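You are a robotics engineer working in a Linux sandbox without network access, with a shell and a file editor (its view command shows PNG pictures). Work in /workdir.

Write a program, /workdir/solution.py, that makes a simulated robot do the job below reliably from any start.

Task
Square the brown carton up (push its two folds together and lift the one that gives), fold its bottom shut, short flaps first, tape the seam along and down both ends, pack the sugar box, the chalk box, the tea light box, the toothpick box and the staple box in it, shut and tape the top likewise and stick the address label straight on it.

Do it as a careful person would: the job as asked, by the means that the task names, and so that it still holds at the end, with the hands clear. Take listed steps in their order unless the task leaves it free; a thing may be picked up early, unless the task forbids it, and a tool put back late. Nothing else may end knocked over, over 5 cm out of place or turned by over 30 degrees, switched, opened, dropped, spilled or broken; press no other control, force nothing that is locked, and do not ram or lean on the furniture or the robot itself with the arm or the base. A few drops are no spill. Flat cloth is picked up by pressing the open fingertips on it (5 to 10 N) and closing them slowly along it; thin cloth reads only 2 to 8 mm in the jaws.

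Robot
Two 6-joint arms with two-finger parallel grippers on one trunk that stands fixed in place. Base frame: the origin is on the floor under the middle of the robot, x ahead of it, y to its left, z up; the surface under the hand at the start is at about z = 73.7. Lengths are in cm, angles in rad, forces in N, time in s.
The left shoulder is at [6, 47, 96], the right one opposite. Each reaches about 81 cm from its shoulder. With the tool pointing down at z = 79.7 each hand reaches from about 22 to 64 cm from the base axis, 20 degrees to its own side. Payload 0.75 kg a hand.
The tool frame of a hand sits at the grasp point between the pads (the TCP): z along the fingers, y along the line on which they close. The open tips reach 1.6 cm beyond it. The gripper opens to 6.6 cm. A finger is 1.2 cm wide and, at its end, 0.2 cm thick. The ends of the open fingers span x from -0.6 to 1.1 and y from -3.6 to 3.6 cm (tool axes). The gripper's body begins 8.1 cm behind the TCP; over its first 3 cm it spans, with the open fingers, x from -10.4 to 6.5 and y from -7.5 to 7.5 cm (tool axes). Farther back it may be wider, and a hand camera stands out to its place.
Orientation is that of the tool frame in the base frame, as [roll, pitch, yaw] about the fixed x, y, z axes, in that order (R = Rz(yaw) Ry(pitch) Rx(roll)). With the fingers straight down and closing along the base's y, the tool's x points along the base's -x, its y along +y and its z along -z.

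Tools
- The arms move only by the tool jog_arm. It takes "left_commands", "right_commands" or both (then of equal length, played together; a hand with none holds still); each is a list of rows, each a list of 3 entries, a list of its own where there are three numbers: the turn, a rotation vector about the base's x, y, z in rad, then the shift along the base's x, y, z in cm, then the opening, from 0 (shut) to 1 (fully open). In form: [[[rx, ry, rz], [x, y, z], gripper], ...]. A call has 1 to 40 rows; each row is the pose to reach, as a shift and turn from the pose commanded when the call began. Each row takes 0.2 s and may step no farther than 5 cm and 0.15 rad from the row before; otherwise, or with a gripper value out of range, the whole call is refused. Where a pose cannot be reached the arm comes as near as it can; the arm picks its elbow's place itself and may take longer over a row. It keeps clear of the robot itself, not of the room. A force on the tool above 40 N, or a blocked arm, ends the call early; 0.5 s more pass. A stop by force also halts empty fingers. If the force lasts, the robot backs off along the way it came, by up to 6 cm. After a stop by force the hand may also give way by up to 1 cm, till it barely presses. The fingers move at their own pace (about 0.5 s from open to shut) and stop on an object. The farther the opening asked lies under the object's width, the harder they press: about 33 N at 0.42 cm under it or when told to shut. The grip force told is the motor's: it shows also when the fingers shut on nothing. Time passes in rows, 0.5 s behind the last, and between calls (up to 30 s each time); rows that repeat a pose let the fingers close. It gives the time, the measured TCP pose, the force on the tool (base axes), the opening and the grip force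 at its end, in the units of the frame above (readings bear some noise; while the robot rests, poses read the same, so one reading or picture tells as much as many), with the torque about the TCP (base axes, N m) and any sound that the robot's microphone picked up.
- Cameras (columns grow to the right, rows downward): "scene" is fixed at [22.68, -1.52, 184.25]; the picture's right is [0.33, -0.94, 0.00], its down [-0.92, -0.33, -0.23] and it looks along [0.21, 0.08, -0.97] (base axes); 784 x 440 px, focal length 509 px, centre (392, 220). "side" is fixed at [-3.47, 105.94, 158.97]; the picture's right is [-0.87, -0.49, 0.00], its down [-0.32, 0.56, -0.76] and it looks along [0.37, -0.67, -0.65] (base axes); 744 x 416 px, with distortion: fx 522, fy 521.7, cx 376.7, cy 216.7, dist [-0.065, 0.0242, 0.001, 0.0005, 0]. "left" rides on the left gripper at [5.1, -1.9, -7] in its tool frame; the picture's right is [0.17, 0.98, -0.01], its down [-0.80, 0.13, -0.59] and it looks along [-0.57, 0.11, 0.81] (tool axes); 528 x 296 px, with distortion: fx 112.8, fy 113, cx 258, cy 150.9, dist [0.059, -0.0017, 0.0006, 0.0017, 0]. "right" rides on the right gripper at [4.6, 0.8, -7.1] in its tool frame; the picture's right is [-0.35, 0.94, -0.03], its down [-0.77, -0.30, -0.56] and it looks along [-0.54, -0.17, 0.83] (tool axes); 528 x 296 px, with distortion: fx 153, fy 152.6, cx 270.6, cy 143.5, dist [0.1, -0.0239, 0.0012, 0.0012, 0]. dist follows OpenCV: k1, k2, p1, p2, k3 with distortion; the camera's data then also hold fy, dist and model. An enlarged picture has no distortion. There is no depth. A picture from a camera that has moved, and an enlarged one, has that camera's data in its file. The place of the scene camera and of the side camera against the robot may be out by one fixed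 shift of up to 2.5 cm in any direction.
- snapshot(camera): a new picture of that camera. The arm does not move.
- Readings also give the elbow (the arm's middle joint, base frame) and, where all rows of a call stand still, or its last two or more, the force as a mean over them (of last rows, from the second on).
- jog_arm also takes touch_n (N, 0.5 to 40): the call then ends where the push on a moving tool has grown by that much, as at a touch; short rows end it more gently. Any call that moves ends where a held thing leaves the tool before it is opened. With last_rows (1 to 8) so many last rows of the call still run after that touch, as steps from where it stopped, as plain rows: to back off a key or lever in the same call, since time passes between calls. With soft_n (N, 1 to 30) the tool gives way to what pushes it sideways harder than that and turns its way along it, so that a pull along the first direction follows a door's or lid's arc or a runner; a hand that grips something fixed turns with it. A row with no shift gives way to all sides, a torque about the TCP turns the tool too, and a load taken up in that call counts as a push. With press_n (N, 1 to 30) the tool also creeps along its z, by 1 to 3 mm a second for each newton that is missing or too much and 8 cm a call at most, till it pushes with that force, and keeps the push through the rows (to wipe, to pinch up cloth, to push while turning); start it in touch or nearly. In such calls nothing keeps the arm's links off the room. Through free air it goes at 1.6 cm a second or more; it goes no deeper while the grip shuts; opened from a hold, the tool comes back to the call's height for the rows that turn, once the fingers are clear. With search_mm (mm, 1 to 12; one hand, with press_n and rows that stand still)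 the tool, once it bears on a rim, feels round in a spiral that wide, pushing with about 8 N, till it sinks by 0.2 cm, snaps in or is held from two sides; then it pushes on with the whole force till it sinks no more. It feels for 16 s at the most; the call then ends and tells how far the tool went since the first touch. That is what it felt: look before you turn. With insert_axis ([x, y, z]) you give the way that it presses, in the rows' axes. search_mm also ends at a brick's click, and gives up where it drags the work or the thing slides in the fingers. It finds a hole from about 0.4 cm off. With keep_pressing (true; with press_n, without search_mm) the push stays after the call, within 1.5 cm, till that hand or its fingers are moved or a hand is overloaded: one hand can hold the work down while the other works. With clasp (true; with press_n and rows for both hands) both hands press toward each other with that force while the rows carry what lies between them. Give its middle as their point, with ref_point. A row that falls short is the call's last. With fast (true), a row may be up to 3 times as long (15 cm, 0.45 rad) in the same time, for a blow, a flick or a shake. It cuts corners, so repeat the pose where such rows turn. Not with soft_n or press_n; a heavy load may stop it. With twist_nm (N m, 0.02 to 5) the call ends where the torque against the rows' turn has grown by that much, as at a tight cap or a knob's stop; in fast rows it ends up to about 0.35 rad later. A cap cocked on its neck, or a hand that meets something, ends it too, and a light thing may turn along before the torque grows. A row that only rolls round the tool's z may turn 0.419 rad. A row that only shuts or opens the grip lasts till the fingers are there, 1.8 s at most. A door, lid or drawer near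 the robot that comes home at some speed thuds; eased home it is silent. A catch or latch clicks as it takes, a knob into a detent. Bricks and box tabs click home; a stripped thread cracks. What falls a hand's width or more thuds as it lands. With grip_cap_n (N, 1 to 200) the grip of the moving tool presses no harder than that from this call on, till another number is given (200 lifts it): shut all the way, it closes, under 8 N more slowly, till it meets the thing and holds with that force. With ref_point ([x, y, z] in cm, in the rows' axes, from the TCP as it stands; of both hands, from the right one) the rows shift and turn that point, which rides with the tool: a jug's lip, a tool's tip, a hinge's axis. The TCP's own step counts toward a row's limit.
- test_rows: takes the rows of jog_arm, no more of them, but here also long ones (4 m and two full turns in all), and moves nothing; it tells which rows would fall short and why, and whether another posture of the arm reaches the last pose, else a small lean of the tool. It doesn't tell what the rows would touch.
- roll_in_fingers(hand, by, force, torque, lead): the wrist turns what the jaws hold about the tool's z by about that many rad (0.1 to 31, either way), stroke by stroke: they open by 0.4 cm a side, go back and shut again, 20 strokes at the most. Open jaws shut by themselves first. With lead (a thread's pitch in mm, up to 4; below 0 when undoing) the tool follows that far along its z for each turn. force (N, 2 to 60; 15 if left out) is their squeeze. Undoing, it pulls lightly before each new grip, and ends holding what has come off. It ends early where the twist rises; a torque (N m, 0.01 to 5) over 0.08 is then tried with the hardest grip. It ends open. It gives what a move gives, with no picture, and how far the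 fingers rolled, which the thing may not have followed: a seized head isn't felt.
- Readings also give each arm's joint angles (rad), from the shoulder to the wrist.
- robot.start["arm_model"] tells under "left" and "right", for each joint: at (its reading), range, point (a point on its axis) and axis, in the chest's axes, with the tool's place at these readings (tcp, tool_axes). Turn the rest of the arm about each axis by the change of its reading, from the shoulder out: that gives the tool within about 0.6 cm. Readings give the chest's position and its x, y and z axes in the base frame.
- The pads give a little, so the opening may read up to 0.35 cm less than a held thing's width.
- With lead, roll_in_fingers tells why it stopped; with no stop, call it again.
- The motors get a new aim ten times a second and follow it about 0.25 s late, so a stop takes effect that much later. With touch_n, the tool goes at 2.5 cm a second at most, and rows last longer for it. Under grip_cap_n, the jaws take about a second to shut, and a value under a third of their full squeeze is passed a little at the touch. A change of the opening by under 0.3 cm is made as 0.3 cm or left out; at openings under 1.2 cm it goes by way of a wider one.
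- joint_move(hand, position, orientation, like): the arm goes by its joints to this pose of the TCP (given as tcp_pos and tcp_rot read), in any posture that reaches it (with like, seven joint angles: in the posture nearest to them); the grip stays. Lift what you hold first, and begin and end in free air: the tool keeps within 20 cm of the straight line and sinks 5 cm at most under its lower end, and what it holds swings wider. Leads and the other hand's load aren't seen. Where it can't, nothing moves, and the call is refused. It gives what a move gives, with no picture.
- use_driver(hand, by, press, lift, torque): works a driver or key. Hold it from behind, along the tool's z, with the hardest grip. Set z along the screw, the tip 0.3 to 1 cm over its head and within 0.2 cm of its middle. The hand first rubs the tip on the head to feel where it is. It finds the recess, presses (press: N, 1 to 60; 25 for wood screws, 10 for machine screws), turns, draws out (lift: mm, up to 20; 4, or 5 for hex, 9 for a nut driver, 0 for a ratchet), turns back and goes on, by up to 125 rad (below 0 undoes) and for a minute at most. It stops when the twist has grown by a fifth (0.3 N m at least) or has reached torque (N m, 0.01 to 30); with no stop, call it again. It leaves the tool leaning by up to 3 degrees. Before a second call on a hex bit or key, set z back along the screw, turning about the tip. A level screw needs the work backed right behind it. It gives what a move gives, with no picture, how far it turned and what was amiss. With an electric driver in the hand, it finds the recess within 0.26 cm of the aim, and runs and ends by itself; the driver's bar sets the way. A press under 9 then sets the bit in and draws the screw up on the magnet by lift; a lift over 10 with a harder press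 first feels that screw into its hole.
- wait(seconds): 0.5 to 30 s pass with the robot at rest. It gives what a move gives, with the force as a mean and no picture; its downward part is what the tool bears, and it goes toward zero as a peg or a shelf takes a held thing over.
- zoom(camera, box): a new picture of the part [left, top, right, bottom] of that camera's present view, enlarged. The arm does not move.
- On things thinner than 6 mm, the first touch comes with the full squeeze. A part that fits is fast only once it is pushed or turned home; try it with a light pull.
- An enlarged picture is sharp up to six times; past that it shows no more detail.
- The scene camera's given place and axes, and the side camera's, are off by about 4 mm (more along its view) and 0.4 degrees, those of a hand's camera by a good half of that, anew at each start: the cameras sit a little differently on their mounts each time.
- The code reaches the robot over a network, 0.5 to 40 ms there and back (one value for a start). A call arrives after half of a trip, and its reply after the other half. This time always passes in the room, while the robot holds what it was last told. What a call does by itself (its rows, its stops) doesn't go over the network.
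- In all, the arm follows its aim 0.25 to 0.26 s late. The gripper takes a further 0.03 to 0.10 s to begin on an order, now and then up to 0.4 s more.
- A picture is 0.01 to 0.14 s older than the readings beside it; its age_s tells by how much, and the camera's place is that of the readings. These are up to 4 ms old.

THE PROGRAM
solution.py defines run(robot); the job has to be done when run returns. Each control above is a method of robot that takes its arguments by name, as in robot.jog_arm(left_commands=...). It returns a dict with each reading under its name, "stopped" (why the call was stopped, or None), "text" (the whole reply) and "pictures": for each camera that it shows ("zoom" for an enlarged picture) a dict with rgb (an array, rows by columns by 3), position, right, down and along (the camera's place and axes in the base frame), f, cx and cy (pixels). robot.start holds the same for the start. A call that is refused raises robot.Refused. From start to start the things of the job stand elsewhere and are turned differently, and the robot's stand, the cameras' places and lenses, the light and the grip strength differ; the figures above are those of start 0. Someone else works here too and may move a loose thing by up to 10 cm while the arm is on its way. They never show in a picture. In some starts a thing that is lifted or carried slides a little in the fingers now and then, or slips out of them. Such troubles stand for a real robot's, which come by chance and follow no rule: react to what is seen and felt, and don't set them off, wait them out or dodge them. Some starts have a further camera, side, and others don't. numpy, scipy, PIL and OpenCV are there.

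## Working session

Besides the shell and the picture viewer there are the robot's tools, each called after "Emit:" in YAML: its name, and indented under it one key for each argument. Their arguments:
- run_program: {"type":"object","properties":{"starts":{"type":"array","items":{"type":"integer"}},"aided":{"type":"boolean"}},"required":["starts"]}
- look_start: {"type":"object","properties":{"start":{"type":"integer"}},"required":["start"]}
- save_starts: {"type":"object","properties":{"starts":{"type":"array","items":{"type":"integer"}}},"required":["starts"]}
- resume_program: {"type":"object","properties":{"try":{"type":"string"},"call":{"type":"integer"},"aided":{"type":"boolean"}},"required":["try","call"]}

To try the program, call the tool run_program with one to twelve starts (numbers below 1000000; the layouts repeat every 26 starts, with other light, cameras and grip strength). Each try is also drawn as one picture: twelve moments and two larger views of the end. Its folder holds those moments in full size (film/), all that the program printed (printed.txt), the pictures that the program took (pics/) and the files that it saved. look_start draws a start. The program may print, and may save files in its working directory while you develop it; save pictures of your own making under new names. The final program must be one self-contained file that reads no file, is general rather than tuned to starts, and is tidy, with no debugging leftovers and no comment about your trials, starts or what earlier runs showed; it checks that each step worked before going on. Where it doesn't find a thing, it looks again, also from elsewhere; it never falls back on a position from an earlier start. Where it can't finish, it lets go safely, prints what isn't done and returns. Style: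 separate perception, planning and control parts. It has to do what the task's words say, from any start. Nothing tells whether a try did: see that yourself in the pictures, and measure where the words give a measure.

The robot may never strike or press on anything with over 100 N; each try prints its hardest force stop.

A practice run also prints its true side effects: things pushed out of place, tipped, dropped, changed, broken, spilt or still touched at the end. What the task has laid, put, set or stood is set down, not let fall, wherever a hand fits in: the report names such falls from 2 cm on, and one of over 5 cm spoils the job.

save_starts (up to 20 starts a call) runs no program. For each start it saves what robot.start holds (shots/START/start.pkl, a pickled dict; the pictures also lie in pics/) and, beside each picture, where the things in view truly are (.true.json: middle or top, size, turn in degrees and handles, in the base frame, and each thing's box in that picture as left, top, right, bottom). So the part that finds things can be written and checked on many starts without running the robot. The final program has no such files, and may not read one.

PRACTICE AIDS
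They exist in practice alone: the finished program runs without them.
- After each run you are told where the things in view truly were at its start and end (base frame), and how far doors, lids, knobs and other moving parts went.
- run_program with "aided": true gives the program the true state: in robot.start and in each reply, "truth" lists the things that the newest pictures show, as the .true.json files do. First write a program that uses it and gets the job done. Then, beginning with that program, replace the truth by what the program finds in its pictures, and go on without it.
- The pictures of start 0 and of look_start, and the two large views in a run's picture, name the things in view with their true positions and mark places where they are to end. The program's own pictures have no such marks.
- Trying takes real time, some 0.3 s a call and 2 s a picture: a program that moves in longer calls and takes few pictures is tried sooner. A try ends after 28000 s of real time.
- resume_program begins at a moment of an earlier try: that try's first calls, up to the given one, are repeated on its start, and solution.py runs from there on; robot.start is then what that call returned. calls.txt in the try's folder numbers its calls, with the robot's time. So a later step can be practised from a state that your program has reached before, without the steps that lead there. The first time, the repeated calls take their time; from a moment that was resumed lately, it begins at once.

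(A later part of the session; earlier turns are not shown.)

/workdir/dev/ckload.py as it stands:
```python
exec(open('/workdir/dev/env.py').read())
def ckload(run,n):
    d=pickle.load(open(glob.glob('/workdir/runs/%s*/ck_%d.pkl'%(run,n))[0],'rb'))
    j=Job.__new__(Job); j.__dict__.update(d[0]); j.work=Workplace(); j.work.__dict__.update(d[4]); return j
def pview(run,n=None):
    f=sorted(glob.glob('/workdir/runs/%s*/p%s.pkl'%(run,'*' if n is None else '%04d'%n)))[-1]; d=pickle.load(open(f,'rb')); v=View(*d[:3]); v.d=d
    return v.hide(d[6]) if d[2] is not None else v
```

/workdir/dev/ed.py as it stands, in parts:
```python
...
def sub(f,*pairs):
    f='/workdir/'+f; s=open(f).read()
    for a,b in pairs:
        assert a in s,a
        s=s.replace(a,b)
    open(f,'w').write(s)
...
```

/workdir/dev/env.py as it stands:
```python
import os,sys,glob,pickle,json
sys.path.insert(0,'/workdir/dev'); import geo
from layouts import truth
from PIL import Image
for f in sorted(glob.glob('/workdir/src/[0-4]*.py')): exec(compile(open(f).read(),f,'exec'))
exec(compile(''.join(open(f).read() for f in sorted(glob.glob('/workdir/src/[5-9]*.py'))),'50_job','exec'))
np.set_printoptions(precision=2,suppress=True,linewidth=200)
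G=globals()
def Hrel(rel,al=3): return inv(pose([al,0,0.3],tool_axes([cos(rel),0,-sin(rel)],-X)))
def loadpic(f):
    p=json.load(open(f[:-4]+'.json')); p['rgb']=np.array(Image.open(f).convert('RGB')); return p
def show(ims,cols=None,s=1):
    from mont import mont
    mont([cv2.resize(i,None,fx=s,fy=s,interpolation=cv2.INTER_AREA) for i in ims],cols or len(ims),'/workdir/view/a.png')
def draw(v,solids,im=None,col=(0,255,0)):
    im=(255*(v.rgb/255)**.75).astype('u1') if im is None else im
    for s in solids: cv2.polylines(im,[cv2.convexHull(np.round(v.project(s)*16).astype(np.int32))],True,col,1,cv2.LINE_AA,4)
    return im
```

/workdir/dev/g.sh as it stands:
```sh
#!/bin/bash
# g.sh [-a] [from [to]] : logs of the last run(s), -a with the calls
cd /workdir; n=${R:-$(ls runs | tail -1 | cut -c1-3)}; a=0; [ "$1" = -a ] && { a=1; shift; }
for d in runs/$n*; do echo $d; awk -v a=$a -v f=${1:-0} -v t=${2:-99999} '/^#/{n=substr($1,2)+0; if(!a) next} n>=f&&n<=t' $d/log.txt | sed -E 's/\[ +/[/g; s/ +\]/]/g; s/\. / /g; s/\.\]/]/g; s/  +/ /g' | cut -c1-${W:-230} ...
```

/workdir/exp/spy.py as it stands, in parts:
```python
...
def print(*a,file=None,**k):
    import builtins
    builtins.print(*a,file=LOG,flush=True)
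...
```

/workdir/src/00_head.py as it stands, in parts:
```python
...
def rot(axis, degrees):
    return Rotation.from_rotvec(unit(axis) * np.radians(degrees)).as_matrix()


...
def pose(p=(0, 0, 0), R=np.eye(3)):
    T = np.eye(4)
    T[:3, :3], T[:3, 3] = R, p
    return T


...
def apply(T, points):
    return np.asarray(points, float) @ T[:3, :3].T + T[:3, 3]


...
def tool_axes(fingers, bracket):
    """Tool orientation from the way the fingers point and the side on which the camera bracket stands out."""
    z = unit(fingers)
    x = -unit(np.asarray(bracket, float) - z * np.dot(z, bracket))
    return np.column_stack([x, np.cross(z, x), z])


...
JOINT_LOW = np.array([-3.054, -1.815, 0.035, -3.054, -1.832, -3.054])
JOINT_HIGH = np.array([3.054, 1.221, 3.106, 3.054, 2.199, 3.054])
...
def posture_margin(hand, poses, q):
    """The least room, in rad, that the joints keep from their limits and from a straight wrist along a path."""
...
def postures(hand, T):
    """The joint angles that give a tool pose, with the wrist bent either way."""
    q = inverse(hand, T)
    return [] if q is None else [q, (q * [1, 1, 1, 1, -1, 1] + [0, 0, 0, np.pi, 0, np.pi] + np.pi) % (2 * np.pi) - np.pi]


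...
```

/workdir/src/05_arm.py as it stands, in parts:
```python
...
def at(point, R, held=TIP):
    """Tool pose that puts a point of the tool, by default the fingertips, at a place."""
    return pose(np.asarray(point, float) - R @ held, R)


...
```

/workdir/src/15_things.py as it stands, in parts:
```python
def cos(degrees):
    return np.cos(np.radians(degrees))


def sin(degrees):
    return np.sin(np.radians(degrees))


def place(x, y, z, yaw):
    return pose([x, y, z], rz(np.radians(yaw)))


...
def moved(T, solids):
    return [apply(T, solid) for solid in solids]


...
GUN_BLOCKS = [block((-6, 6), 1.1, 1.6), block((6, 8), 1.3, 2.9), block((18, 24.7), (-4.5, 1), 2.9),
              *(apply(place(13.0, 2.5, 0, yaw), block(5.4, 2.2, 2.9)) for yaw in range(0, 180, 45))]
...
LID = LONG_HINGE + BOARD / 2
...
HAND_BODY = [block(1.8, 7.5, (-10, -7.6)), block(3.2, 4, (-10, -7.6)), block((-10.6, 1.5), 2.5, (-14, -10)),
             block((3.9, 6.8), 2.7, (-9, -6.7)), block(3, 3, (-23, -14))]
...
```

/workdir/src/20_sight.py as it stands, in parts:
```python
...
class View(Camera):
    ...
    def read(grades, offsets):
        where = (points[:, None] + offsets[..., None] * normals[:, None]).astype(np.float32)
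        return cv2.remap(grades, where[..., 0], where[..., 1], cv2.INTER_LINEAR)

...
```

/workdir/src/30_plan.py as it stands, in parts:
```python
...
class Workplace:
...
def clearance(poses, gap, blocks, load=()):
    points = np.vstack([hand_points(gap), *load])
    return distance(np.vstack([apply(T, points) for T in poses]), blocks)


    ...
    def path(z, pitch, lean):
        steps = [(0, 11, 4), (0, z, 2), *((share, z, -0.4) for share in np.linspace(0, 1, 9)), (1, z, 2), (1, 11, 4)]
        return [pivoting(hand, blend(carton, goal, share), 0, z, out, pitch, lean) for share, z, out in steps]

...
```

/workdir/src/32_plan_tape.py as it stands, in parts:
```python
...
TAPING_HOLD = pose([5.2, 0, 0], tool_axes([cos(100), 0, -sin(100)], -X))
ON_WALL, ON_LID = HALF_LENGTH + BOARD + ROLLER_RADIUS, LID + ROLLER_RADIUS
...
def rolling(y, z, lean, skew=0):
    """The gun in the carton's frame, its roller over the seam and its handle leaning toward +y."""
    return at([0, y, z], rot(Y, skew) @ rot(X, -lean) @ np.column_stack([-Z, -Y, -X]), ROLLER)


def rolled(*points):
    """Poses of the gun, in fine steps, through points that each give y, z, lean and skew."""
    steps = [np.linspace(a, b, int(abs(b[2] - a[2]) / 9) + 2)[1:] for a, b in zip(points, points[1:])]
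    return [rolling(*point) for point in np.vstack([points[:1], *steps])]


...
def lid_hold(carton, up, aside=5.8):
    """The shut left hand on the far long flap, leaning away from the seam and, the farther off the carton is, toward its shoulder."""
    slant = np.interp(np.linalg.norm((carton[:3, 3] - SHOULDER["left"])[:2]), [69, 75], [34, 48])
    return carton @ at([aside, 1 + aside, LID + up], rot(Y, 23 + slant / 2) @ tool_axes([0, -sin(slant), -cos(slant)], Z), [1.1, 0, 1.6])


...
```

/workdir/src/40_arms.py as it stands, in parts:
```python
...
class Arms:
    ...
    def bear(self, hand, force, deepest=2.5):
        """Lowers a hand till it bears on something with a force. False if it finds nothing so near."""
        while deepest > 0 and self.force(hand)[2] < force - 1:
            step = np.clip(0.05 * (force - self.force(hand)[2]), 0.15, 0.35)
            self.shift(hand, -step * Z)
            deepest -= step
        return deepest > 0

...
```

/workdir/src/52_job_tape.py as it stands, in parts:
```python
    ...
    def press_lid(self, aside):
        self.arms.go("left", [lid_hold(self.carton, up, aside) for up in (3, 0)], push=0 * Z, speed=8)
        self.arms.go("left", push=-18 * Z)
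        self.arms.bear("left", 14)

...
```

```bash
cd /workdir && dev/g.sh; cat src/30_plan.py
```

```text
runs/112_start3
MOVED#511 brown carton [41.8 3.9 79.1] [53.4 -9.7 79.1]
[37.1 -2.9 94] [[-8.3 5.5 0.4]
 [2.5 4.3 -8.7]
 [-5 -7.1 -4.9]]
[-8.7 -0 -4.9]
TEST 18 85.33 85.02 13.7 after -0.1 -3.1
TEST 22 85.45 85.10 17.9 after -0.0 -2.4
TEST 26 85.58 85.12 21.5 after 0.1 -4.2
[-8.2 -3 -4.9]
TEST 18 85.48 85.02 15.9 after -0.1 -3.0
TEST 22 85.46 84.96 17.9 after -0.0 -2.7
TEST 26 85.71 85.05 22.1 after 0.0 -3.6
[-6.9 -5.3 -4.9]
TEST 18 85.39 85.05 13.6 after -0.2 -3.0
TEST 22 85.37 85.00 18.5 after 0.2 -2.6
TEST 26 85.14 84.90 23.1 after 0.0 -4.1


DOWN = tool_axes(-Z, X)
TUCKED = np.array([-0.35, 1.7])  # shoulder and elbow with the hand held high and near
LIFTING_TORQUE, HOLDING_TORQUE, SINKING_TORQUE = 10.5, 11.0, 11.3  # N m at the shoulder


class Workplace:
    """What is known of the things on the table."""

    def __init__(self):
        self.table, self.top, self.sign, self.feeder, self.carton = None, None, [], [], []
        self.boxes, self.gun, self.label = {}, None, None

    def solids(self, *without):
        if self.table is None:
            return [PLATFORM, block((15, 100), 90, (60, 83))]
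        parts = {name: [apply(T, box_corners(name))] for name, T in self.boxes.items()}
        parts.update(table=[block((15, 100), 90, (self.table - 5, self.table))], platform=[PLATFORM], sign=self.sign,
                     feeder=self.feeder, carton=self.carton, gun=[] if self.gun is None else moved(self.gun, GUN_BLOCKS))
        return [solid for name, solids in parts.items() if name not in without for solid in solids]

    def bears(self, solids):
        return not (outline_mask(solids) > self.top).any()


def lattice(solids, spacing=1.8):
    """Points that fill six-sided solids."""
    points = []
    for solid in solids:
        grid = solid.reshape(2, 2, 2, 3)
        for axis in range(3):
            a, b = np.moveaxis(grid, axis, 0)
            grid = np.linspace(a, b, int(np.linalg.norm(b - a, axis=-1).max() / spacing) + 2, axis=axis)
        points.append(grid.reshape(-1, 3))
    return np.vstack(points)


def distance(points, blocks):
    """The least distance from points to blocks, below zero inside of them."""
    least = np.inf
    for corners in blocks:
        edges = corners[[4, 2, 1]] - corners[0]
        out = np.abs((points - corners.mean(axis=0)) @ unit(edges).T) - np.linalg.norm(edges, axis=1) / 2
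        least = min(least, np.min(np.linalg.norm(np.maximum(out, 0), axis=1) + np.minimum(out.max(axis=1), 0)))
    return least


@lru_cache(maxsize=None)
def hand_points(gap):
    return lattice(hand_solids(gap))


def clearance(poses, gap, blocks, load=()):
    points = np.vstack([hand_points(gap), *load])
    return distance(np.vstack([apply(T, points) for T in poses]), blocks)


def off_platform(T, gap, pivot):
    """A pose tilted about a point of the tool, if need be, till the hand is clear of the robot's platform."""
    tilted = (at(apply(T, pivot), rot(Y, angle) @ T[:3, :3], pivot) for angle in range(13))
    return next((T for T in tilted if clearance([T], gap, [PLATFORM]) > 0.4), T)


def reachable(hand, poses, burden=(0.0, TIP), margin=0.08, torque=LIFTING_TORQUE):
    return best_margin(hand, poses) > margin and all(shoulder_torque(hand, inverse(hand, T), burden) < torque for T in poses)


def handy(hand, T):
    """Whether a pose is well within reach."""
    return reachable(hand, [T]) and inverse(hand, T)[2] > 0.6


def first(options, missing):
    for option in options:
        return option
    raise Halt(missing)


def joint_steps(hand, corners):
    """Postures, a row's step apart, along straight lines through the joints' space."""
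    steps, legs = [corners[0]], []
    for a, b in zip(corners, corners[1:]):
        if a[4] * b[4] < 0:  # the other joints rest while the wrist passes through straight
            straight, bend = a + (b - a) * a[4] / (a[4] - b[4]), 0.15 * np.sign(a[4]) * np.eye(6)[4]
            legs += [(a, straight + bend), (straight + bend, straight - bend)]
            a = straight - bend
        legs.append((a, b))
    for a, b in legs:
        eighths = [forward(hand, q)[0] for q in np.linspace(a, b, 9)]
        rows = max(np.abs(b - a).max() / 0.16, 8 * max(travel_time(A, B, 20, 32) for A, B in zip(eighths, eighths[1:])) / 0.2)
        steps += list(np.linspace(a, b, int(np.ceil(rows)) + 1)[1:])
    return steps


def route(hand, start, path, gap, blocks, load=()):
    """Postures that lead clear of the blocks to the beginning of a path, in a posture that can follow it."""
    if best_margin(hand, path) == -np.inf:
        raise Halt(f"the {hand} hand cannot reach {path[-1][:3, 3].round()}")
    goal = max(postures(hand, path[0]), key=lambda q: min(posture_margin(hand, path, q), 0.15) + 0.01 * (q[4] * start[4] > 0))
    ways = []
    for tuck in (0, 0.12, 0.25, 0.5, 1):
        steps = joint_steps(hand, [start, *(np.r_[q[0], q[1:3] + tuck * (TUCKED - q[1:3]), q[3:]] for q in (start, goal)), goal])
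        poses = [forward(hand, q)[0] for q in steps]
        rooms = [clearance([T], gap, blocks, load) for T in poses]
        needs = [min(4, *(rooms[end] - 0.3 + 0.25 * apart(T, poses[end]) for end in (0, -1))) for T in poses]
        ways.append((min(np.subtract(rooms, needs)), steps))
        if ways[-1][0] >= 0:
            break
    return max(ways, key=lambda way: way[0])[1]


def way_out(hand, T, gap, blocks):
    """A short path back along the fingers and up into free air."""
    paths = [[backed(T, back), raised(backed(T, back), up)] for up, back in product((2, 7, 12, 17), (5, 2, 0))]
    paths = [path for path in paths if best_margin(hand, path) > -0.03 and clearance(path, gap, [PLATFORM]) > 0]
    return max(paths, key=lambda path: min(2, clearance(path[1:], gap, blocks)), default=[T])


def parked(hand):
    return at([10, SIDE[hand] * 76, 106], tool_axes(-Z, SIDE[hand] * Y))


def viewpoints(hand, target, blocks, count=8):
    """Poses, as unlike one another as may be, from which a hand's camera sees a target."""
    options = []
    for bearing, tilt, span, roll in product(range(0, 360, 45), (22, 48), (17, 28), range(0, 360, 45)):
        R = rot(Z, bearing) @ rot(Y, tilt) @ DOWN @ rot(Z, roll)
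        T = pose(target - span * R[:, 2], R @ rot(Y, 12))
        q = inverse(hand, T)
        if q is not None and posture_margin(hand, [T], q) > 0.25 and np.abs(q[3:]).max() < 2 and clearance([T], FULL_OPENING, blocks) > 6:
            options.append((q * [3, 2, 2, 1, 1.5, 0.5], T))
    chosen = [first(options, f"the {hand} hand has no view of the carton")]
    while len(chosen) < count:
        chosen.append(max(options, key=lambda option: min(np.linalg.norm(option[0] - q) for q, _ in chosen)))
    return [T for _, T in sorted(chosen, key=lambda option: option[0][5])]


def backed(T, by):
    return T @ pose(-by * Z)


def raised(T, by):
    return pose(by * Z) @ T


def box_grip(name, along, depth, pitch, roll=0):
    """The tool's pose in a box's frame, holding it across its width."""
    height = BOXES[name][0][2]
    tips = max(height - depth, 0.55 + 3.3 * abs(sin(roll)) + 0.85 * abs(sin(pitch)))
    return at([along, 0, tips - height / 2], rot(X, roll) @ rot(Y, -pitch) @ DOWN)


def box_grasps(work, name, box, pitches=(0, 15, -15, 30, -30, 42, 52), along=0.0):
    """The ways, best first, in which the left hand can take a box: the tool's pose, and that in the held box's frame."""
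    _, width, height = BOXES[name][0]
    for roll, pitch, depth in product((0, 7, -7, 14, -14), pitches, (2.1, 1.4)):
        if (3.3 + width / 2) * abs(sin(roll)) < height - 1.3:
            poses = [box @ place(0, 0, 0, flip) @ box_grip(name, along, depth, pitch, roll) for flip in (0, 180)]
            for T in sorted(poses, key=lambda T: T[:3, 0] @ (T[:3, 3] - SHOULDER["left"])):
                path = [backed(T, 6), T, raised(T, 5)]
                if reachable("left", path) and clearance(path[:2], FULL_OPENING, work.solids(name)) > 0.3:
                    yield T, box_grip(name, along, depth, pitch)


def needed_room(flat):
    """Where the carton and the hands on it need the table free."""
    return [apply(flat, block((-6, 6), (17, 29.5), (0, 10))), apply(pose(flat[2, 3] * Z), block((18, 55), (-20, 17), (0, 10)))]


def free_spot(work, name, hold, room):
    """The nearest place out of the way where a held box can be set down and later be taken from straight above."""
    box, corners, others = work.boxes[name], box_corners(name), work.solids(name, "table")
    finger_room = [apply(T, block(2.5, 5.2, 2)) for other, T in work.boxes.items() if other != name]
    spots = sorted(product(range(27, 62, 2), range(21, 70, 2)), key=lambda spot: np.linalg.norm(spot - box[:2, 3]))
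    points = lattice([corners])
    for (reach, spacing), (x, y), turn in product(((52, 3), (52, 1.2), (60, 1.2)), spots, (0, 30, -30, 60, -60, 90, -90)):
        outward = np.array([x, y]) - SHOULDER["left"][:2]
        spot = place(x, y, box[2, 3], heading(outward) + turn)
        if np.linalg.norm(outward) < reach and np.hypot(x - BENCH[0], y - BENCH[1]) > 24 \
                and all(distance(apply(spot, points), solids) > gap for solids, gap in ((room, 1), (others, spacing), (finger_room, 0))) \
                and work.bears([apply(spot, corners + 1.5 * np.sign(corners))]) \
                and reachable("left", [spot @ hold, backed(spot @ hold, 6)]) and clearance([spot @ hold], FULL_OPENING, others) > 1:
            return spot
    raise Halt(f"there is no free place for the {name}")


def hooking(pitch):
    """A slanting hand with its fingertips just behind and below an edge."""
    return at([0.9 * np.tan(np.radians(pitch + 16)) + 0.3, 0, -0.9], rot(Y, -pitch) @ DOWN, [1.1, 0, 1.6])


def raking(work, name):
    """A path on which the left fingers reach over a box that lies too far off and draw it nearer."""
    box, (length, width, height) = work.boxes[name], BOXES[name][0]
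    outward = heading(box[:3, 3] - SHOULDER["left"])
    sides = sorted(range(0, 360, 90), key=lambda side: abs(wrap(heading(box[:3, 0]) + side - outward)))[:2]
    for margin, side, pitch in product((0.03, 0.0, -0.06), sides, range(20, 60, 5)):
        edge = box @ place(0, 0, height / 2, side) @ pose((width if side % 180 else length) / 2 * X)
        nearer = -unit(edge[:3, 0] + 0.5 * rot(Z, outward) @ X)
        path = [pose(far * nearer + up * Z) @ edge @ hooking(pitch - 1.3 * far) for far, up in ((0, 4), (0, 0), (3, 0), (6, 0), (9, 0), (8, 6))]
        if reachable("left", path, margin=margin, torque=SINKING_TORQUE) and clearance(path[:2], 3.0, work.solids(name, "table")) > 0.3:
            return path
    raise Halt(f"the {name} is out of reach")


FOLD_FINGER = {"left": TIP, "right": TIP - 3.3 * Y}
FOLD_GAP = {"left": 0.0, "right": FULL_OPENING}


def fold_arc(flat, angle):
    """How far the upper wall has come when the carton is open by an angle."""
    return 2 * HALF_WIDTH * ((1 - cos(angle)) * flat[:3, 1] + sin(angle) * Z)


def centring(flat):
    """The shift that brings the opened carton between the arms."""
    return -np.clip(flat[1, 3] + 7, 0, 12) * flat[:3, 1]


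def on_fold(hand, flat, start, angle):
    """The pose of a hand that began at start on its fold, with the carton opened by an angle."""
    late = np.clip((angle - 30) / 60, 0, 1)
    by = min(late, 0.25) * Z if hand == "left" else fold_arc(flat, angle) - 0.52 * Z
    turn = rot(flat[:3, 0], -SIDE[hand] * 16 * min(1, 1.5 * late))
    return at(apply(start, FOLD_FINGER[hand]) + by + late * centring(flat), turn @ start[:3, :3], FOLD_FINGER[hand])


def on_upper_wall(flat):
    """The left hand on the middle of the square carton's upper wall."""
    poses = (flat @ at([0, 8.3, 2 * (HALF_WIDTH + BOARD)], rot(X, -35) @ rot(Y, -pitch) @ DOWN) for pitch in range(0, 51, 5))
    return first((T for T in poses if handy("left", raised(T, 2))), "the opened carton is out of reach")


def beside_fold(hand, flat):
    """The pose of a hand with its fingertip on the table at its fold of the flat carton."""
    lean = -27 if hand == "left" else 15
    poses = (flat @ at(SIDE[hand] * 17.3 * Y, rot(X, lean) @ rot(Y, -pitch) @ DOWN, FOLD_FINGER[hand]) for pitch in sorted(range(-20, 51, 5), key=abs))
    return first((T for T in poses if all(handy(hand, on_fold(hand, flat, T, angle)) for angle in (2, 45, 90))),
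                 f"the carton's {hand} fold is out of reach")


def swung(hand, T, by, held=TIP):
    """A pose turned about the arm's first joint alone, which keeps its height, till a point of the tool has gone so far that way."""
    angle = by @ by / (np.cross(Z, apply(T, held) - SHOULDER[hand]) @ by)
    return pose(SHOULDER[hand], rz(angle)) @ pose(-SHOULDER[hand]) @ T


def off_fold(hand, flat, start):
    """The pose from which a hand comes to its fold: by a swing of the arm, unless the fold lies along that."""
    away = SIDE[hand] * 1.6 * flat[:3, 1]
    swing = swung(hand, start, away, FOLD_FINGER[hand])
    return swing if apart(swing, start) < 4 else pose(away) @ start


def clear_of_gun(flat, gun, room=0.5):
    """The flat carton's frame, shifted along the folds to where the right hand keeps clear of the tape gun; None if it can't."""
    for along in (0, -1.6, 1.6, -3.2, 3.2):
        shifted = flat @ pose(along * X)
        start = beside_fold("right", shifted)
        path = [raised(off_fold("right", flat, start), up) for up in (0, 3, 6)] + [start, raised(start, 3)]
        if clearance(path, FULL_OPENING, moved(gun, GUN_BLOCKS)) > room:
            return shifted
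    return None


def gun_push(work, flat):
    """A path on which the right fingers push the tape gun away from the carton's fold; None if it isn't in the way."""
    if clear_of_gun(flat, work.gun) is not None:
        return None
    roll = apply(work.gun, GUN_ROLL.mean(axis=0))
    for far, aside in product(range(2, 12), (0, 20, -20, 40, -40, 60, -60)):
        turn = rot(Z, heading(-flat[:3, 1]) + aside)
        way, goal = turn @ X, pose(far * turn @ X) @ work.gun
        if distance(lattice(moved(goal, GUN_BLOCKS)), work.solids("gun", "table")) > 0.8 and work.bears([apply(goal, GUN_ROLL)]) \
                and clear_of_gun(flat, goal, 1.3) is not None:
            for lean in (0, 15, 30):
                touch = at(roll - 5.1 * way, rot(np.cross(roll - SHOULDER["right"], Z), lean) @ turn @ DOWN, [-0.6, 0, 1.6])
                behind = pose(-2.5 * way) @ touch
                path = [raised(behind, 6), behind, pose(far * way) @ touch]
                if reachable("right", path):
                    return path
    raise Halt("the tape gun lies in the way and has no room to go to")


BENCH = (36.0, 0.5, 45.0)  # x, y and yaw at which both hands can work on the upright carton


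def lying(ground, foot=0.0, turned=0, up=0.0):
    """The carton's frame over its place on the table, as it is turned from lying on a long wall to standing."""
    return ground @ pose(((HALF_WIDTH + BOARD) * cos(turned) + foot * sin(turned) + up) * Z, rot(Y, turned - 90))


def flap_grip(hand, pitch, splay=0.0, along=3.0):
    """A hand holding its short flap, in the carton's frame."""
    s = SIDE[hand]
    return pose([0, s * HALF_LENGTH, SHORT_HINGE], rot(X, -s * splay)) @ at([along, s * BOARD / 2, 4.8], rot(Y, pitch) @ DOWN)


def upending(hand, tube, middle, foot):
    """A hand's path to its short flap of the lying carton, and on till the carton stands over the middle place."""
    for splay in (0, 8, 15, 22):
        turning = [lying(blend(tube, middle, share), foot, 90 * share, 2) @ flap_grip(hand, 38, splay + (15 - splay) * share)
                   for share in np.linspace(0, 1, 7)]
        grip = raised(turning[0], -2)
        approach = [raised(backed(grip, 6), 3), backed(grip, 6), grip]
        if reachable(hand, approach + turning, margin=0.05):
            return approach, turning + [raised(turning[-1], -1.5)]
    raise Halt(f"the lying carton is out of the {hand} hand's reach")


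def short_flap_push(hand, angle, radius=5.0):
    s = SIDE[hand]
    R = rot(Y, np.interp(angle, [40, 100], [-18, 0])) @ rot(X, -s * np.interp(angle, [0, 40, 90, 135], [12, 20, 20, 6]))
    return at(apply(pose([0, s * HALF_LENGTH, SHORT_HINGE], rot(X, s * angle)), [0, s * BOARD, radius]),
              R @ tool_axes(-Z, [cos(35), s * sin(35), 0]))


def spanning(x, up):
    """The open right hand with a fingertip on each short flap."""
    return at([x, 0.95, 3.3 + up], rot(Y, np.interp(up, [3, 8], [0, -15])) @ rot(X, 16) @ DOWN)


def far_flap_grip(tilt, angle, back=0.0, up=0.0):
    """The left hand holding the far long flap by its end. As the flap comes down, a tilt keeps the wrist over the platform."""
    corner = pose([BOARD / 2, 7.8, 5.8], rot(Z, np.interp(angle, [30, 75], [0, -tilt]) * (1 + back / 4)))
    return pose([HALF_WIDTH, 0, LONG_HINGE + up], rot(Y, -angle)) @ corner @ at(back * Y, tool_axes([0, -cos(15), -sin(15)], -Z))


def near_flap_push(angle):
    lean, radius = np.interp(angle, [-70, -18, 10, 65], [42, 18, 18, 35]), np.interp(angle, [-76, -56], [9.5, 5.6])
    R = rot(Z, -45) @ tool_axes([0, sin(lean), -cos(lean)], -Z)
    return at(apply(pose([-HALF_WIDTH, 8.5, LONG_HINGE], rot(Y, angle)), [-BOARD / 2, 0, radius]), R, [-0.6, -3.3 * np.sign(R[0, 1]), 1.6])


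def pivoting(hand, ground, x, z, out, pitch=14, lean=30):
    """A shut hand with its fingertips at an end wall of the carton, which stands over a place on the table."""
    s = SIDE[hand]
    return ground @ at([x, s * (HALF_LENGTH + BOARD + 0.2 + out), z], rot(Y, -pitch) @ rot(X, -s * lean) @ DOWN)


def bench_room(table):
    """Where the carton is turned over."""
    return [block((18, 55), (-17, 17), (table, table + 10))]


def sliding(work, hand, carton, goal):
    """A hand's path down to its end wall, in eight steps along with the carton to the goal, and up again."""
    def path(z, pitch, lean):
        steps = [(0, 11, 4), (0, z, 2), *((share, z, -0.4) for share in np.linspace(0, 1, 9)), (1, z, 2), (1, 11, 4)]
        return [pivoting(hand, blend(carton, goal, share), 0, z, out, pitch, lean) for share, z, out in steps]

    paths = (path(z, pitch, lean) for z, lean, pitch in product((-1, 2.5), (38, 28, 18), (10, 0, 20, 30, -15, 40, 50)))
    return first((path for path in paths if reachable(hand, path) and clearance(path, 0.0, work.solids("carton")) > 1
                  and clearance(path[:2], 0.0, work.carton) > 1), f"the {hand} hand cannot get at the carton's end")
```

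```bash
cd /workdir && cat > /tmp/a.py <<'E'
exec(open('/workdir/dev/ckload.py').read())
for c in (place(47.3,-14.4,79,38),place(45,-8.3,87,45)):
  for roll in (0,15,22,30):
    o=[]
    for aside,pts in ((5.8,[(y,ON_LID,10,0) for y in (0,3,6,9.8)]),(2,[(ON_WALL,z,l,s) for z in (5,1.8) for l in (96,86) for s in (4,16)])):
        L=lid_hold(c,0,aside); L=at(apply(L,[1.1,0,1.6]),L[:3,:3]@rot(Z,roll),[1.1,0,1.6])
        o.append(min(clearance([L],0.0,moved(c@rolling(*p),GUN_BLOCKS)+moved(c@rolling(*p)@TAPING_HOLD,HAND_BODY)) for p in pts))
        if aside>3:
            L=pose(c[:3,:3]@[3,-4,3])@L
            o.append(min(clearance([L],0.0,moved(c@g,GUN_BLOCKS)+moved(c@g@TAPING_HOLD,HAND_BODY)) for s in (4,16) for g in rolled((9.8,ON_LID,10,0),(11, ON_LID + 1.2, 14, 0), (13.6, 7.2, 60, s), (ON_WALL + 1, 5, 96, s))))
    print(roll,np.array(o),L[2,:3])
E
python3 /tmp/a.py; cat src/05_arm.py; sed -n '/^def forward/,$p' src/00_head.py; R=109_start8 W=330 dev/g.sh -a 455 490 | sed 's/ o [0-9.]* / /; s/|.*//; s/approached as far as the arm can//'
```

```text
0 [ 2.73  2.95 -1.36] [-0.5  -0.72 -0.49]
15 [ 2.7   2.28 -1.35] [-0.67 -0.56 -0.49]
22 [ 2.69  1.99 -0.72] [-0.73 -0.48 -0.49]
30 [ 2.69  2.04 -0.32] [-0.79 -0.37 -0.49]
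0 [2.28 3.17 0.16] [-0.43 -0.64 -0.64]
15 [ 1.99  2.49 -0.04] [-0.58 -0.51 -0.64]
22 [ 1.86  2.53 -0.02] [-0.64 -0.44 -0.64]
30 [2.34 2.41 0.46] [-0.69 -0.34 -0.64]


TIP = np.array([0.25, 0.0, 1.6])
FULL_OPENING = 6.6
JOINT_STIFFNESS = np.array([72.0, 360.0, 400.0, 100.0, 150.0, 60.0])  # N m / rad
JOINT_SAG = np.array([0.0, 2.75, 1.9, 10.0, 2.5, 15.0]) * 1e-3  # rad / N m of the arm's own weight
JOINT_DRAG = np.array([2.5, 1.5, 2.0, 2.5, 3.0, 2.0]) * 1e-3  # rad
JOINT_DRAG_UNDER_LOAD = np.array([0.0, 1.6, 1.6, 0.0, 0.0, 0.0]) * 1e-3  # rad / N m


def at(point, R, held=TIP):
    """Tool pose that puts a point of the tool, by default the fingertips, at a place."""
    return pose(np.asarray(point, float) - R @ held, R)


def joint_torques(hand, q, push=0 * Z, contact=TIP, burden=(0.0, TIP)):
    """The torques with which the joints bear the arm itself, and a burden and a push."""
    T, elbow, wrist = forward(hand, q)
    shoulder, forearm = SHOULDER[hand], rz(q[0]) @ ry(q[1] + q[2] - np.pi / 2)
    axes = np.array([Z, forearm[:, 1], forearm[:, 1], forearm[:, 0], (forearm @ rx(q[3]))[:, 1], T[:3, 2]])
    pivots = np.array([shoulder, shoulder, elbow, wrist, wrist, wrist])

    def torques(point, force, last=5):
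        return np.sum(np.cross(point - pivots, force) * axes, axis=1) / 100 * (np.arange(6) <= last)

    own = (torques((shoulder + elbow) / 2, 7.8 * Z, 1) + torques((elbow + wrist) / 2, 6.9 * Z, 2)
           + torques(apply(T, [-1, 0, -12]), 9.8 * Z))
    return own, torques(apply(T, contact), push) + torques(apply(T, burden[1]), burden[0] * Z)


def shoulder_torque(hand, q, burden):
    return abs(sum(joint_torques(hand, q, burden=burden))[1])
def forward(hand, q):
    """Tool pose, elbow and wrist for six joint angles (signs as on the right arm)."""
    elbow = SHOULDER[hand] + rz(q[0]) @ ry(q[1]) @ UPPER_ARM
    R = rz(q[0]) @ ry(q[1] + q[2] - np.pi / 2)
    wrist = elbow + R[:, 0] * FOREARM
    R = R @ rx(q[3]) @ ry(q[4]) @ rx(q[5])
    return pose(wrist + R[:, 0] * HAND_LENGTH, R @ FLANGE), elbow, wrist


def inverse(hand, T, near=None):
    """Elbow-up joint angles for a tool pose, nearest to a posture; None where it is too far."""
    d = T[:3, 3] - T[:3, 2] * HAND_LENGTH - SHOULDER[hand]
    span, upper = np.linalg.norm(d), np.linalg.norm(UPPER_ARM)
    if not 5 < span < upper + FOREARM:
        return None
    rise = np.arctan2(d[2], np.hypot(d[0], d[1]))
    at_shoulder = np.arccos((upper ** 2 + span ** 2 - FOREARM ** 2) / (2 * upper * span))
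    at_wrist = np.arccos((FOREARM ** 2 + span ** 2 - upper ** 2) / (2 * FOREARM * span))
    q0, q1 = np.arctan2(d[1], d[0]), np.arctan2(UPPER_ARM[2], UPPER_ARM[0]) - rise - at_shoulder
    pitch = at_wrist - rise
    W = (rz(q0) @ ry(pitch)).T @ T[:3, :3] @ FLANGE.T
    q3, q4, q5 = np.arctan2(W[1, 0], -W[2, 0]), np.arccos(np.clip(W[0, 0], -1, 1)), np.arctan2(W[0, 1], W[0, 2])
    q = np.array([q0, q1, pitch - q1 + np.pi / 2, q3, q4, q5])
    if near is None:
        return q
    both = np.array([q, q * [1, 1, 1, 1, -1, 1] + [0, 0, 0, np.pi, 0, np.pi]])
    both = near + (both - near + np.pi) % (2 * np.pi) - np.pi
    return both[np.argmin(np.abs(both - near).sum(axis=1))]


def posture_margin(hand, poses, q):
    """The least room, in rad, that the joints keep from their limits and from a straight wrist along a path."""
    least = np.inf
    for T in poses:
        options = postures(hand, T)
        if not options:
            return -np.inf
        q = q + (options[int(q[4] < 0)] - q + np.pi) % (2 * np.pi) - np.pi
        least = min(least, np.min(q - JOINT_LOW), np.min(JOINT_HIGH - q), abs(q[4]) - 0.1, 3 * abs(q[4]) - 0.45, q[2] - 0.35)
    return least


def postures(hand, T):
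    """The joint angles that give a tool pose, with the wrist bent either way."""
    q = inverse(hand, T)
    return [] if q is None else [q, (q * [1, 1, 1, 1, -1, 1] + [0, 0, 0, np.pi, 0, np.pi] + np.pi) % (2 * np.pi) - np.pi]


def best_margin(hand, poses):
    return max((posture_margin(hand, poses, q) for q in postures(hand, poses[0])), default=-np.inf)
runs/109_start8
#456 l [23.6 15.3 93.2] e [-0 -0 0.2] F [1 -4 0] 
#457 l [31 19.4 93.5] e [0.4 0.2 0.1] F [0 -1 1] 
#458 l [32.7 16.7 92.1] e [-0.1 0.3 0.1] F [-1 3 2] r [30.7 0.1 89.8] e [0 -0.3 -0] F [1 0 3] o 6.6 
#459 l [35.3 13 89.5] e [-0.2 0.2 0.1] F [-2 3 3] 
#460 l [35.4 12.9 89.4] e [-0.2 0.1 0] F [-3 3 1] 
#461 r [30.5 0.5 82] e [-0.1 0.2 0.1] F [-4 -6 3] 
#462 l [34.9 12.5 89.5] e [2.7 2.2 1.6] F [-1 1 2] 
 !462 left hand out of reach, : row 2 (row 2: joint 4 at its end (1 is at the shoulder); short by 0.5 cm and 0.052 rad) [-0.86, 0.29, 2.5, -3.05, 0.99, 0.07] [1.01, 0.7, 1.3, 0.26, 1.06, 0.24]
#463 
Trying again: an arm fell short of its pose.
#464 l [35 12.6 89.5] e [0 0 0.1] F [0 0 0] r [30.5 0.6 81.9] e [-0.2 0.2 0] F [-3 -4 3] o 6.6 
#465 l [34.9 12.6 89.3] e [-0 0 -0.1] F [0 0 -3] 
#466 l [31.9 16.5 92.8] e [0 0.1 0] F [1 0 -4] 
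#467 r [30.5 0.6 81.9] e [-0.2 0.2 0] F [-3 -4 2] 
#468 r [31.6 -0.8 88.8] e [0.1 -0.1 0.1] F [1 1 -4] 
#469 l [9.9 75.8 106.3] e [-0.1 -0.2 0.3] F [0 -1 0] r [10.1 -75.8 106] e [0.1 0.2 0] F [1 -4 1] o 6.6 
#471 l [26.4 11.4 92.5] e [-0.1 -0.2 0.2] F [0 -1 2] r [41.9 -8.2 92.4] e [-0.1 0.1 0.2] F [-3 -3 1] o 0.0 
#472 l [26.3 11.5 88] e [-0.2 -0.1 0.2] F [0 -1 2] r [41.8 -8.2 87.9] e [-0.1 0.1 0.1] F [1 0 2] o 0.0 
#473 l [29.7 7.6 87.4] e [0.1 0 0.1] F [0 0 2] r [38.3 -3.9 87.3] e [-0.6 0.5 -0] F [2 1 2] o 0.0 
#474 l [30.7 6.1 82.5] e [-0.1 0.1 -0.2] F [-2 5 2] r [37.6 -2.8 83] e [0 -0.1 0.3] F [-4 -5 2] o 0.0 
#475 l [30.1 6.9 80.1] e [-0 -0.1 0.1] F [-1 2 3] r [38.4 -3.6 80.2] e [0 0 0.2] F [-4 -2 4] o 0.0 
#476 
#477 l [30.9 6.1 83.6] e [0 0.2 -0] F [2 -4 -1] r [37.8 -2.9 83.8] e [0.2 -0.1 0.2] F [6 6 -1] o 0.0 
#478 l [30.3 6.6 86.2] e [-0.1 -0.1 0.1] F [1 -1 -4] r [38.2 -3.5 86.2] e [0 -0.1 0.1] F [5 5 -2] o 0.0 
#479 l [28.5 8.9 93.1] e [-0.1 0 0.1] F [0 0 -3] r [39.7 -5.8 93.1] e [-0.2 -0.2 0] F [5 6 0] o 0.0 
[2 70 -56 77] bt-53 lt80 rt80
#481 l [23.7 15.2 92.8] e [-0.1 -0 -0.3] F [1 -4 -1] 
#482 l [30.8 19.2 93.4] e [-0.1 0.2 -0] F [0 -1 2] 
#483 l [32.9 16.4 91.7] e [-0.2 0.1 -0.2] F [-1 2 3] r [30.6 0.3 89.8] e [-0.2 0.1 -0.1] F [-1 1 2] o 6.5 
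#484 l [35.5 12.8 89.3] e [-0.3 0.1 -0.1] F [-2 2 2] 
#485 l [35.5 12.8 89.3] e [-0.3 0.1 -0.1] F [-3 3 2] 
#486 r [30.7 0.6 82.1] e [-0.1 0.3 0.2] F [-3 -6 2] 
#487 l [35.2 12.4 89.3] e [2.7 2.2 1.4] F [1 2 4] 
 !487 left hand out of reach, : row 2 (row 2: joint 4 at its end (1 is at the shoulder); short by 0.4 cm and 0.052 rad) [-0.86, 0.3, 2.49, -3.06, 0.98, 0.08] [1.0, 0.7, 1.3, 0.26, 1.06, 0.24]
#488 
Trying again: an arm fell short of its pose.
#489 l [35.2 12.4 89.3] e [0 0 0.1] F [1 0 1] r [30.8 0.6 82.1] e [-0 0.3 0.2] F [-3 -4 2] o 6.5 
#490 l [35.2 12.4 89.3] e [0 0 0.1] F [2 -1 -2] 
```

```bash
cd /workdir && grep -n "posture_margin" src/*.py dev/dry2.py exp/spy.py | cut -c1-170; grep -n "JOINT_LOW\b.*=\|JOINT_HIGH.*=" src/00_head.py; python3 - <<'E'
exec(open('dev/ed.py').read())
s=open('src/00_head.py').read()
a=s.index('def posture_margin'); b=s.index('def postures')
s=s[:a]+'''def joint_margins(hand, poses, q):
    """The least room, in rad, that each joint keeps from its limits and from a straight elbow or wrist along a path."""
    least = np.full(6, np.inf)
    for T in poses:
        options = postures(hand, T)
        if not options:
            return -np.full(6, np.inf)
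        q = q + (options[int(q[4] < 0)] - q + np.pi) % (2 * np.pi) - np.pi
        bends = [np.inf, np.inf, q[2] - 0.35, np.inf, min(abs(q[4]) - 0.1, 3 * abs(q[4]) - 0.45), np.inf]
        least = np.min([least, q - JOINT_LOW, JOINT_HIGH - q, bends], axis=0)
    return least


'''+s[b:]
s=s.replace('max((posture_margin(hand, poses, q) for','max((joint_margins(hand, poses, q).min() for')
open('src/00_head.py','w').write(s)
sub('src/30_plan.py',('min(posture_margin(hand, path, q), 0.15) +','joint_margins(hand, path, q).clip(max=0.15).sum() +'),('posture_margin(hand, [T], q) > 0.25','joint_margins(hand, [T], q).min() > 0.25'))
sub('src/32_plan_tape.py',('''    return carton @ at([aside, 1 + aside, LID + up], rot(Y, 23 + slant / 2) @ tool_axes([0, -sin(slant), -cos(slant)], Z), [1.1, 0, 1.6])''',
'''    R = rot(Y, 23 + slant / 2) @ tool_axes([0, -sin(slant), -cos(slant)], Z) @ rot(Z, 27)  # on edge: a flat fingertip cuts into the card
    return carton @ at([aside, 1 + aside, LID + up], R, [1.1, 0, 1.6])'''))
sub('src/52_job_tape.py',('''push=-18 * Z)
        self.arms.bear("left", 14)''','''push=-16 * Z)
        self.arms.bear("left", 12)'''))
E
cat src/54_job_pack.py src/31_plan_pack.py src/56_job_label.py src/33_plan_label.py; sed -n 120,200p exp/spy.py
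```

```text
src/00_head.py:124:def posture_margin(hand, poses, q):
src/00_head.py:143:    return max((posture_margin(hand, poses, q) for q in postures(hand, poses[0])), default=-np.inf)
src/30_plan.py:100:    goal = max(postures(hand, path[0]), key=lambda q: min(posture_margin(hand, path, q), 0.15) + 0.01 * (q[4] * start[4] > 0))
src/30_plan.py:131:        if q is not None and posture_margin(hand, [T], q) > 0.25 and np.abs(q[3:]).max() < 2 and clearance([T], FULL_OPENING, blocks) > 6:
77:JOINT_LOW = np.array([-3.054, -1.815, 0.035, -3.054, -1.832, -3.054])
78:JOINT_HIGH = np.array([3.054, 1.221, 3.106, 3.054, 2.199, 3.054])

    def splay_near_flap(self):
        """Bends the near long flap outward, so that the left hand's camera bracket finds room over it."""
        arms, carton = self.arms, self.carton
        arms.gap.update(left=5.0, right=0.0)
        self.travel(left=[carton @ steadying(6), carton @ steadying()])
        self.grip_flaps({"left": carton @ steadying()})
        self.travel(right=[carton @ splaying(15, 6), carton @ splaying(-95)])
        arms.go("right", carton @ splaying(15), speed=8)
        for angles in ((0, -20, -40), (-60, -80, -98)):
            outward = -5 * cos(angles[-1]) * carton[:3, 0]
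            arms.move(right=[carton @ splaying(angle) for angle in angles], speed=5,
                      push={"right": outward + 5 * sin(angles[-1]) * Z, "left": -outward / 2 - 6 * Z})
        arms.call("wait", seconds=12)
        arms.go("right", [carton @ splaying(-70), carton @ splaying(-40), carton @ splaying(-40, 8)], push=0 * Z, speed=6)
        arms.go("left", gap=4, push=0 * Z, hold=2)
        arms.go("left", carton @ steadying(6), speed=8)
        self.park()
        check(self.see_carton((0, 0, -SPLAY, 0))[2] < -40, "the near flap did not stay open")

    def pack_box(self, name):
        """Sets a box in its place in the carton."""
        arms, work = self.arms, self.work
        hold = self.take_box(name, pitches=(0,), along=PACKING[name][3])
        path, side = [self.carton @ T for T in way_in(packed(name) @ hold)], np.sign(PACKING[name][1])
        del work.boxes[name]
        arms.burden["left"] = (BOX_WEIGHT, TIP)
        self.travel(left=path, load=[apply(inv(hold), box_corners(name))])
        self.check_box(name)
        arms.go("left", path[1], speed=8)
        arms.settle("left")
        arms.go("left", path[2:], speed=5)
        self.check_box(name)
        arms.burden["left"] = (0.0, TIP)
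        arms.go("left", gap=min(FULL_OPENING, BOXES[name][0][1] + 1.4), hold=2)
        if side:
            shove = [self.carton @ T for T in shoving(side)]
            arms.go("left", shove[0], speed=6)
            arms.go("left", shove[1], gap=0, hold=3, grip_cap_n=200)
            arms.go("left", shove[2:4], speed=4)
            for gap in (2.2, 4.4, FULL_OPENING):
                arms.go("left", gap=gap)
            arms.go("left", shove[4:], speed=3)
        arms.go("left", path[1::-1] if side else path[2::-1], speed=8, grip_cap_n=200)
        self.park()

    def fetch_box(self, name, waiting):
        """Finds the carton and the waiting boxes, and brings one to where it can be taken from straight above."""
        work = self.work
        for _ in range(5):
            self.look_over_table()
            self.see_carton((0, 0, -SPLAY, 0))
            self.seek_boxes(waiting)
            if next(box_grasps(work, name, work.boxes[name], (0,), PACKING[name][3]), None) is not None:
                return self.pack_box(name)
            self.set_box_aside(name, work.carton)
        raise Halt(f"the {name} cannot be taken from above")

    def pack(self):
        for index, name in enumerate(PACKING):
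            self.persist(lambda: self.fetch_box(name, list(PACKING)[index:]), tries=5)


# Where each box is set in the carton (x, y, height of its underside), and how far off its middle it is held.
# The first two are then pushed to the ends and the others are stacked between them, clear of the short flaps' sweep.
PACKING = {"toothpick box": (-0.7, 2.0, -4.3, 0), "tea light box": (-0.7, -2.0, -4.3, 0), "sugar box": (-0.7, 0, -4.4, 0),
           "chalk box": (-0.4, 0, -0.8, 0), "staple box": (1.6, 0, 1.4, 1.5)}
BOX_WEIGHT, SPLAY = 1.5, 58


def splaying(angle, up=0.0):
    """The shut right hand on the inside of the near long flap."""
    return at(apply(pose([-HALF_WIDTH, 0, LONG_HINGE + up], rot(Y, angle)), 5.6 * Z), tool_axes(-Z, -Y))


def steadying(up=0.0):
    """The left hand holding the far long flap from above."""
    return pose([HALF_WIDTH, 1, LONG_HINGE + up], rot(Y, 12)) @ at([BOARD / 2, 0, 5.0], tool_axes([0, -cos(70), -sin(70)], -Y))


def packed(name):
    """A box's pose in the carton as it is let go."""
    x, y, underside, _ = PACKING[name]
    return place(x, y, underside + BOXES[name][0][2] / 2, 180)


def way_in(tool):
    """The left hand's path from over the open flaps down to a pose in the carton."""
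    x, R = tool[0, 3], tool[:3, :3]
    return [pose([x - 0.7, 1.5, 18.5], rot(X, -14) @ R), pose([x - 0.7, 0, 7.5], R), raised(tool, 2), tool]


def shoving(side):
    """The left hand's path down beside a box in the carton's middle and, with the fingers opened there, toward that end."""
    return [at([-0.7, side * y, z], tool_axes(-Z, -X)) for y, z in ((1.8, 0.8), (-1.9, 0.8), (-1.9, -2.9), (0, -2.9), (1.5, -2.9), (0, -2))]

    def fetch_label(self):
        """Brings the label over the carton. Returns the tool's pose in the label's frame, or None if it isn't in the fingers."""
        arms, work = self.arms, self.work
        self.look_over_table()
        work.label = self.seek("label", lambda view: find_label(view, work.table))
        grip, level = label_grips(work, self.carton)
        path, arms.gap["right"] = peeling(work.label, grip), 3.0
        self.travel(right=path)
        arms.go("right", path[1], speed=8)
        arms.settle("right")
        arms.go("right", path[2], speed=4)
        arms.go("right", gap=0, hold=4, grip_cap_n=200)
        arms.go("right", path[3:], speed=4)
        over = raised(self.carton @ LABEL_PLACE, 7)
        self.travel(right=[raised(over @ level, 6), raised(over @ level, -6)], load=[apply(inv(level) @ DROOP, LABEL)])
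        arms.go("right", over @ level, speed=6)
        arms.settle("right")
        self.see_carton(SHUT)
        seen = fit_label(self.sight.look([apply(over, LABEL)], 4, 0.08), over @ DROOP)
        if seen is None:
            return None
        return inv(place(*seen[:2, 3], over[2, 3], heading(seen[:3, 1]) - 90)) @ over @ level

    def stick_label(self):
        """Lays the label along the seam, holds its far end while the fingers slide out, and presses it down all over."""
        arms = self.arms
        hold = first((T for T in (self.fetch_label() for _ in range(3)) if T is not None), "the label could not be taken")
        label = self.carton @ LABEL_PLACE
        arms.go("right", [label @ pose([x, 0, up]) @ hold for x, up in ((0.4, 3.5), (0, 1.4))], speed=3)
        arms.gap["left"] = 0.0
        self.travel(left=[label @ dabbing(4, 6), label @ dabbing(-5, 0)])
        arms.go("left", label @ dabbing(4, 0), speed=5)
        arms.go("left", push=-8 * Z)
        arms.shift("right", 0.7 * Z, gap=1.5, hold=3, speed=2)
        arms.go("right", [backed(arms.aim["right"], 4), raised(backed(arms.aim["right"], 5), 6)], speed=3)
        self.park("right")
        for gap in (0.0, 5.0):
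            for x in np.linspace(4.6, -4.6, 6):
                arms.go("left", [raised(arms.aim["left"], 1.5), label @ dabbing(x, 1.5)], gap=gap, push=0 * Z, speed=6)
                arms.go("left", label @ dabbing(x, -0.2), push=-10 * Z, speed=4, hold=1)
        arms.shift("left", 6 * Z, push=0 * Z)
        self.park()
        self.see_carton(SHUT)
        seen = fit_label(self.sight.look(self.work.carton, 2, 0.08), label)
        check(seen is not None and abs(wrap(heading(seen[:3, 0]) - heading(self.carton[:3, 1]))) < 5, "the label does not lie straight")


LABEL_BENCH, LABEL_PLACE = (41.0, 6.0, 53.0), place(-3.1, 0, LID, 90)
DROOP = pose([-0.2, 0, -1.4], rot(X, 11) @ rot(Y, 19))  # how the label hangs from its corner


def label_grip(bearing, bracket, pitch=0):
    """The right hand, in the label's frame, holding the left corner of its free end."""
    return at([np.interp(bearing, [-90, -60], [-4.8, -4.3]), 2.0, 0], rot(Z, bearing) @ tool_axes([cos(pitch), 0, -sin(pitch)], bracket * Y))


def peeling(label, grip):
    """The right hand's path to the label and off the feeder with it."""
    return [raised(backed(label @ grip, 4), 9), backed(label @ grip, 4), label @ grip, label @ pose([-1, 0, 4]) @ grip, raised(label @ grip, 16)]


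def label_grips(work, carton):
    """The grip that takes the label, and the same grip with the hand level, which lays it on the carton."""
    blocks, body = work.solids("gun", "carton", "feeder"), [apply(carton, block(8, 11, LID))]
    for pitch, bearing, bracket in product((10, 15, 20), (-60, -75, -90, -45), (1, -1)):
        grip, level = label_grip(bearing, bracket, pitch), label_grip(bearing, bracket)
        taking, laying = peeling(work.label, grip), [raised(backed(carton @ LABEL_PLACE @ level, back), 1.4) for back in (0, 4)]
        if reachable("right", taking) and reachable("right", laying) \
                and min(clearance(taking, 0.0, blocks + body), clearance(laying, 0.0, blocks + work.feeder)) > 1:
            return grip, level
    raise Halt("the label is out of reach")


def label_room(work, carton, goal):
    """Where the carton and the right hand will pass till the label is on."""
    poses = sliding(work, "right", carton, goal)[1:-1:3] + peeling(work.label, label_grips(work, goal)[0])[1:3]
    return [apply(blend(carton, goal, share), block(9, 12, LID)) for share in (0.3, 0.6, 1)] + [part for T in poses for part in moved(T, hand_solids(3))]


def dabbing(x, up):
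    """The left hand over a place along the laid label."""
    return at([x, 0, up], tool_axes([-sin(25), 0, -cos(25)], -X), [-0.6, 0, 1.6])
_st,_ro=Job.stick,Job.roll
def _ro2(s,*a,**k):
    r=_ro(s,*a,**k); SPY.__dict__.setdefault('rips',[]).append(('-r' if k.get('speed')!=2.5 else '_R')[r]); return r
def _st2(s,*a):
    SPY.rips=[]
    try: _st(s,*a)
    finally: log(''.join(SPY.rips))
Job.stick,Job.roll=_st2,_ro2

_sc=Job.see_carton
def _sc2(s,f):
    r=_sc(s,f); who=traceback.extract_stack()[-2].name
    if who.startswith('fold'): log(np.round(r).astype(int),' '.join(x for x in SPY.state().split(' C')[0].split()[1:] if x[1]=='bt'[s.foot<7]))
    return r
Job.see_carton=_sc2
```

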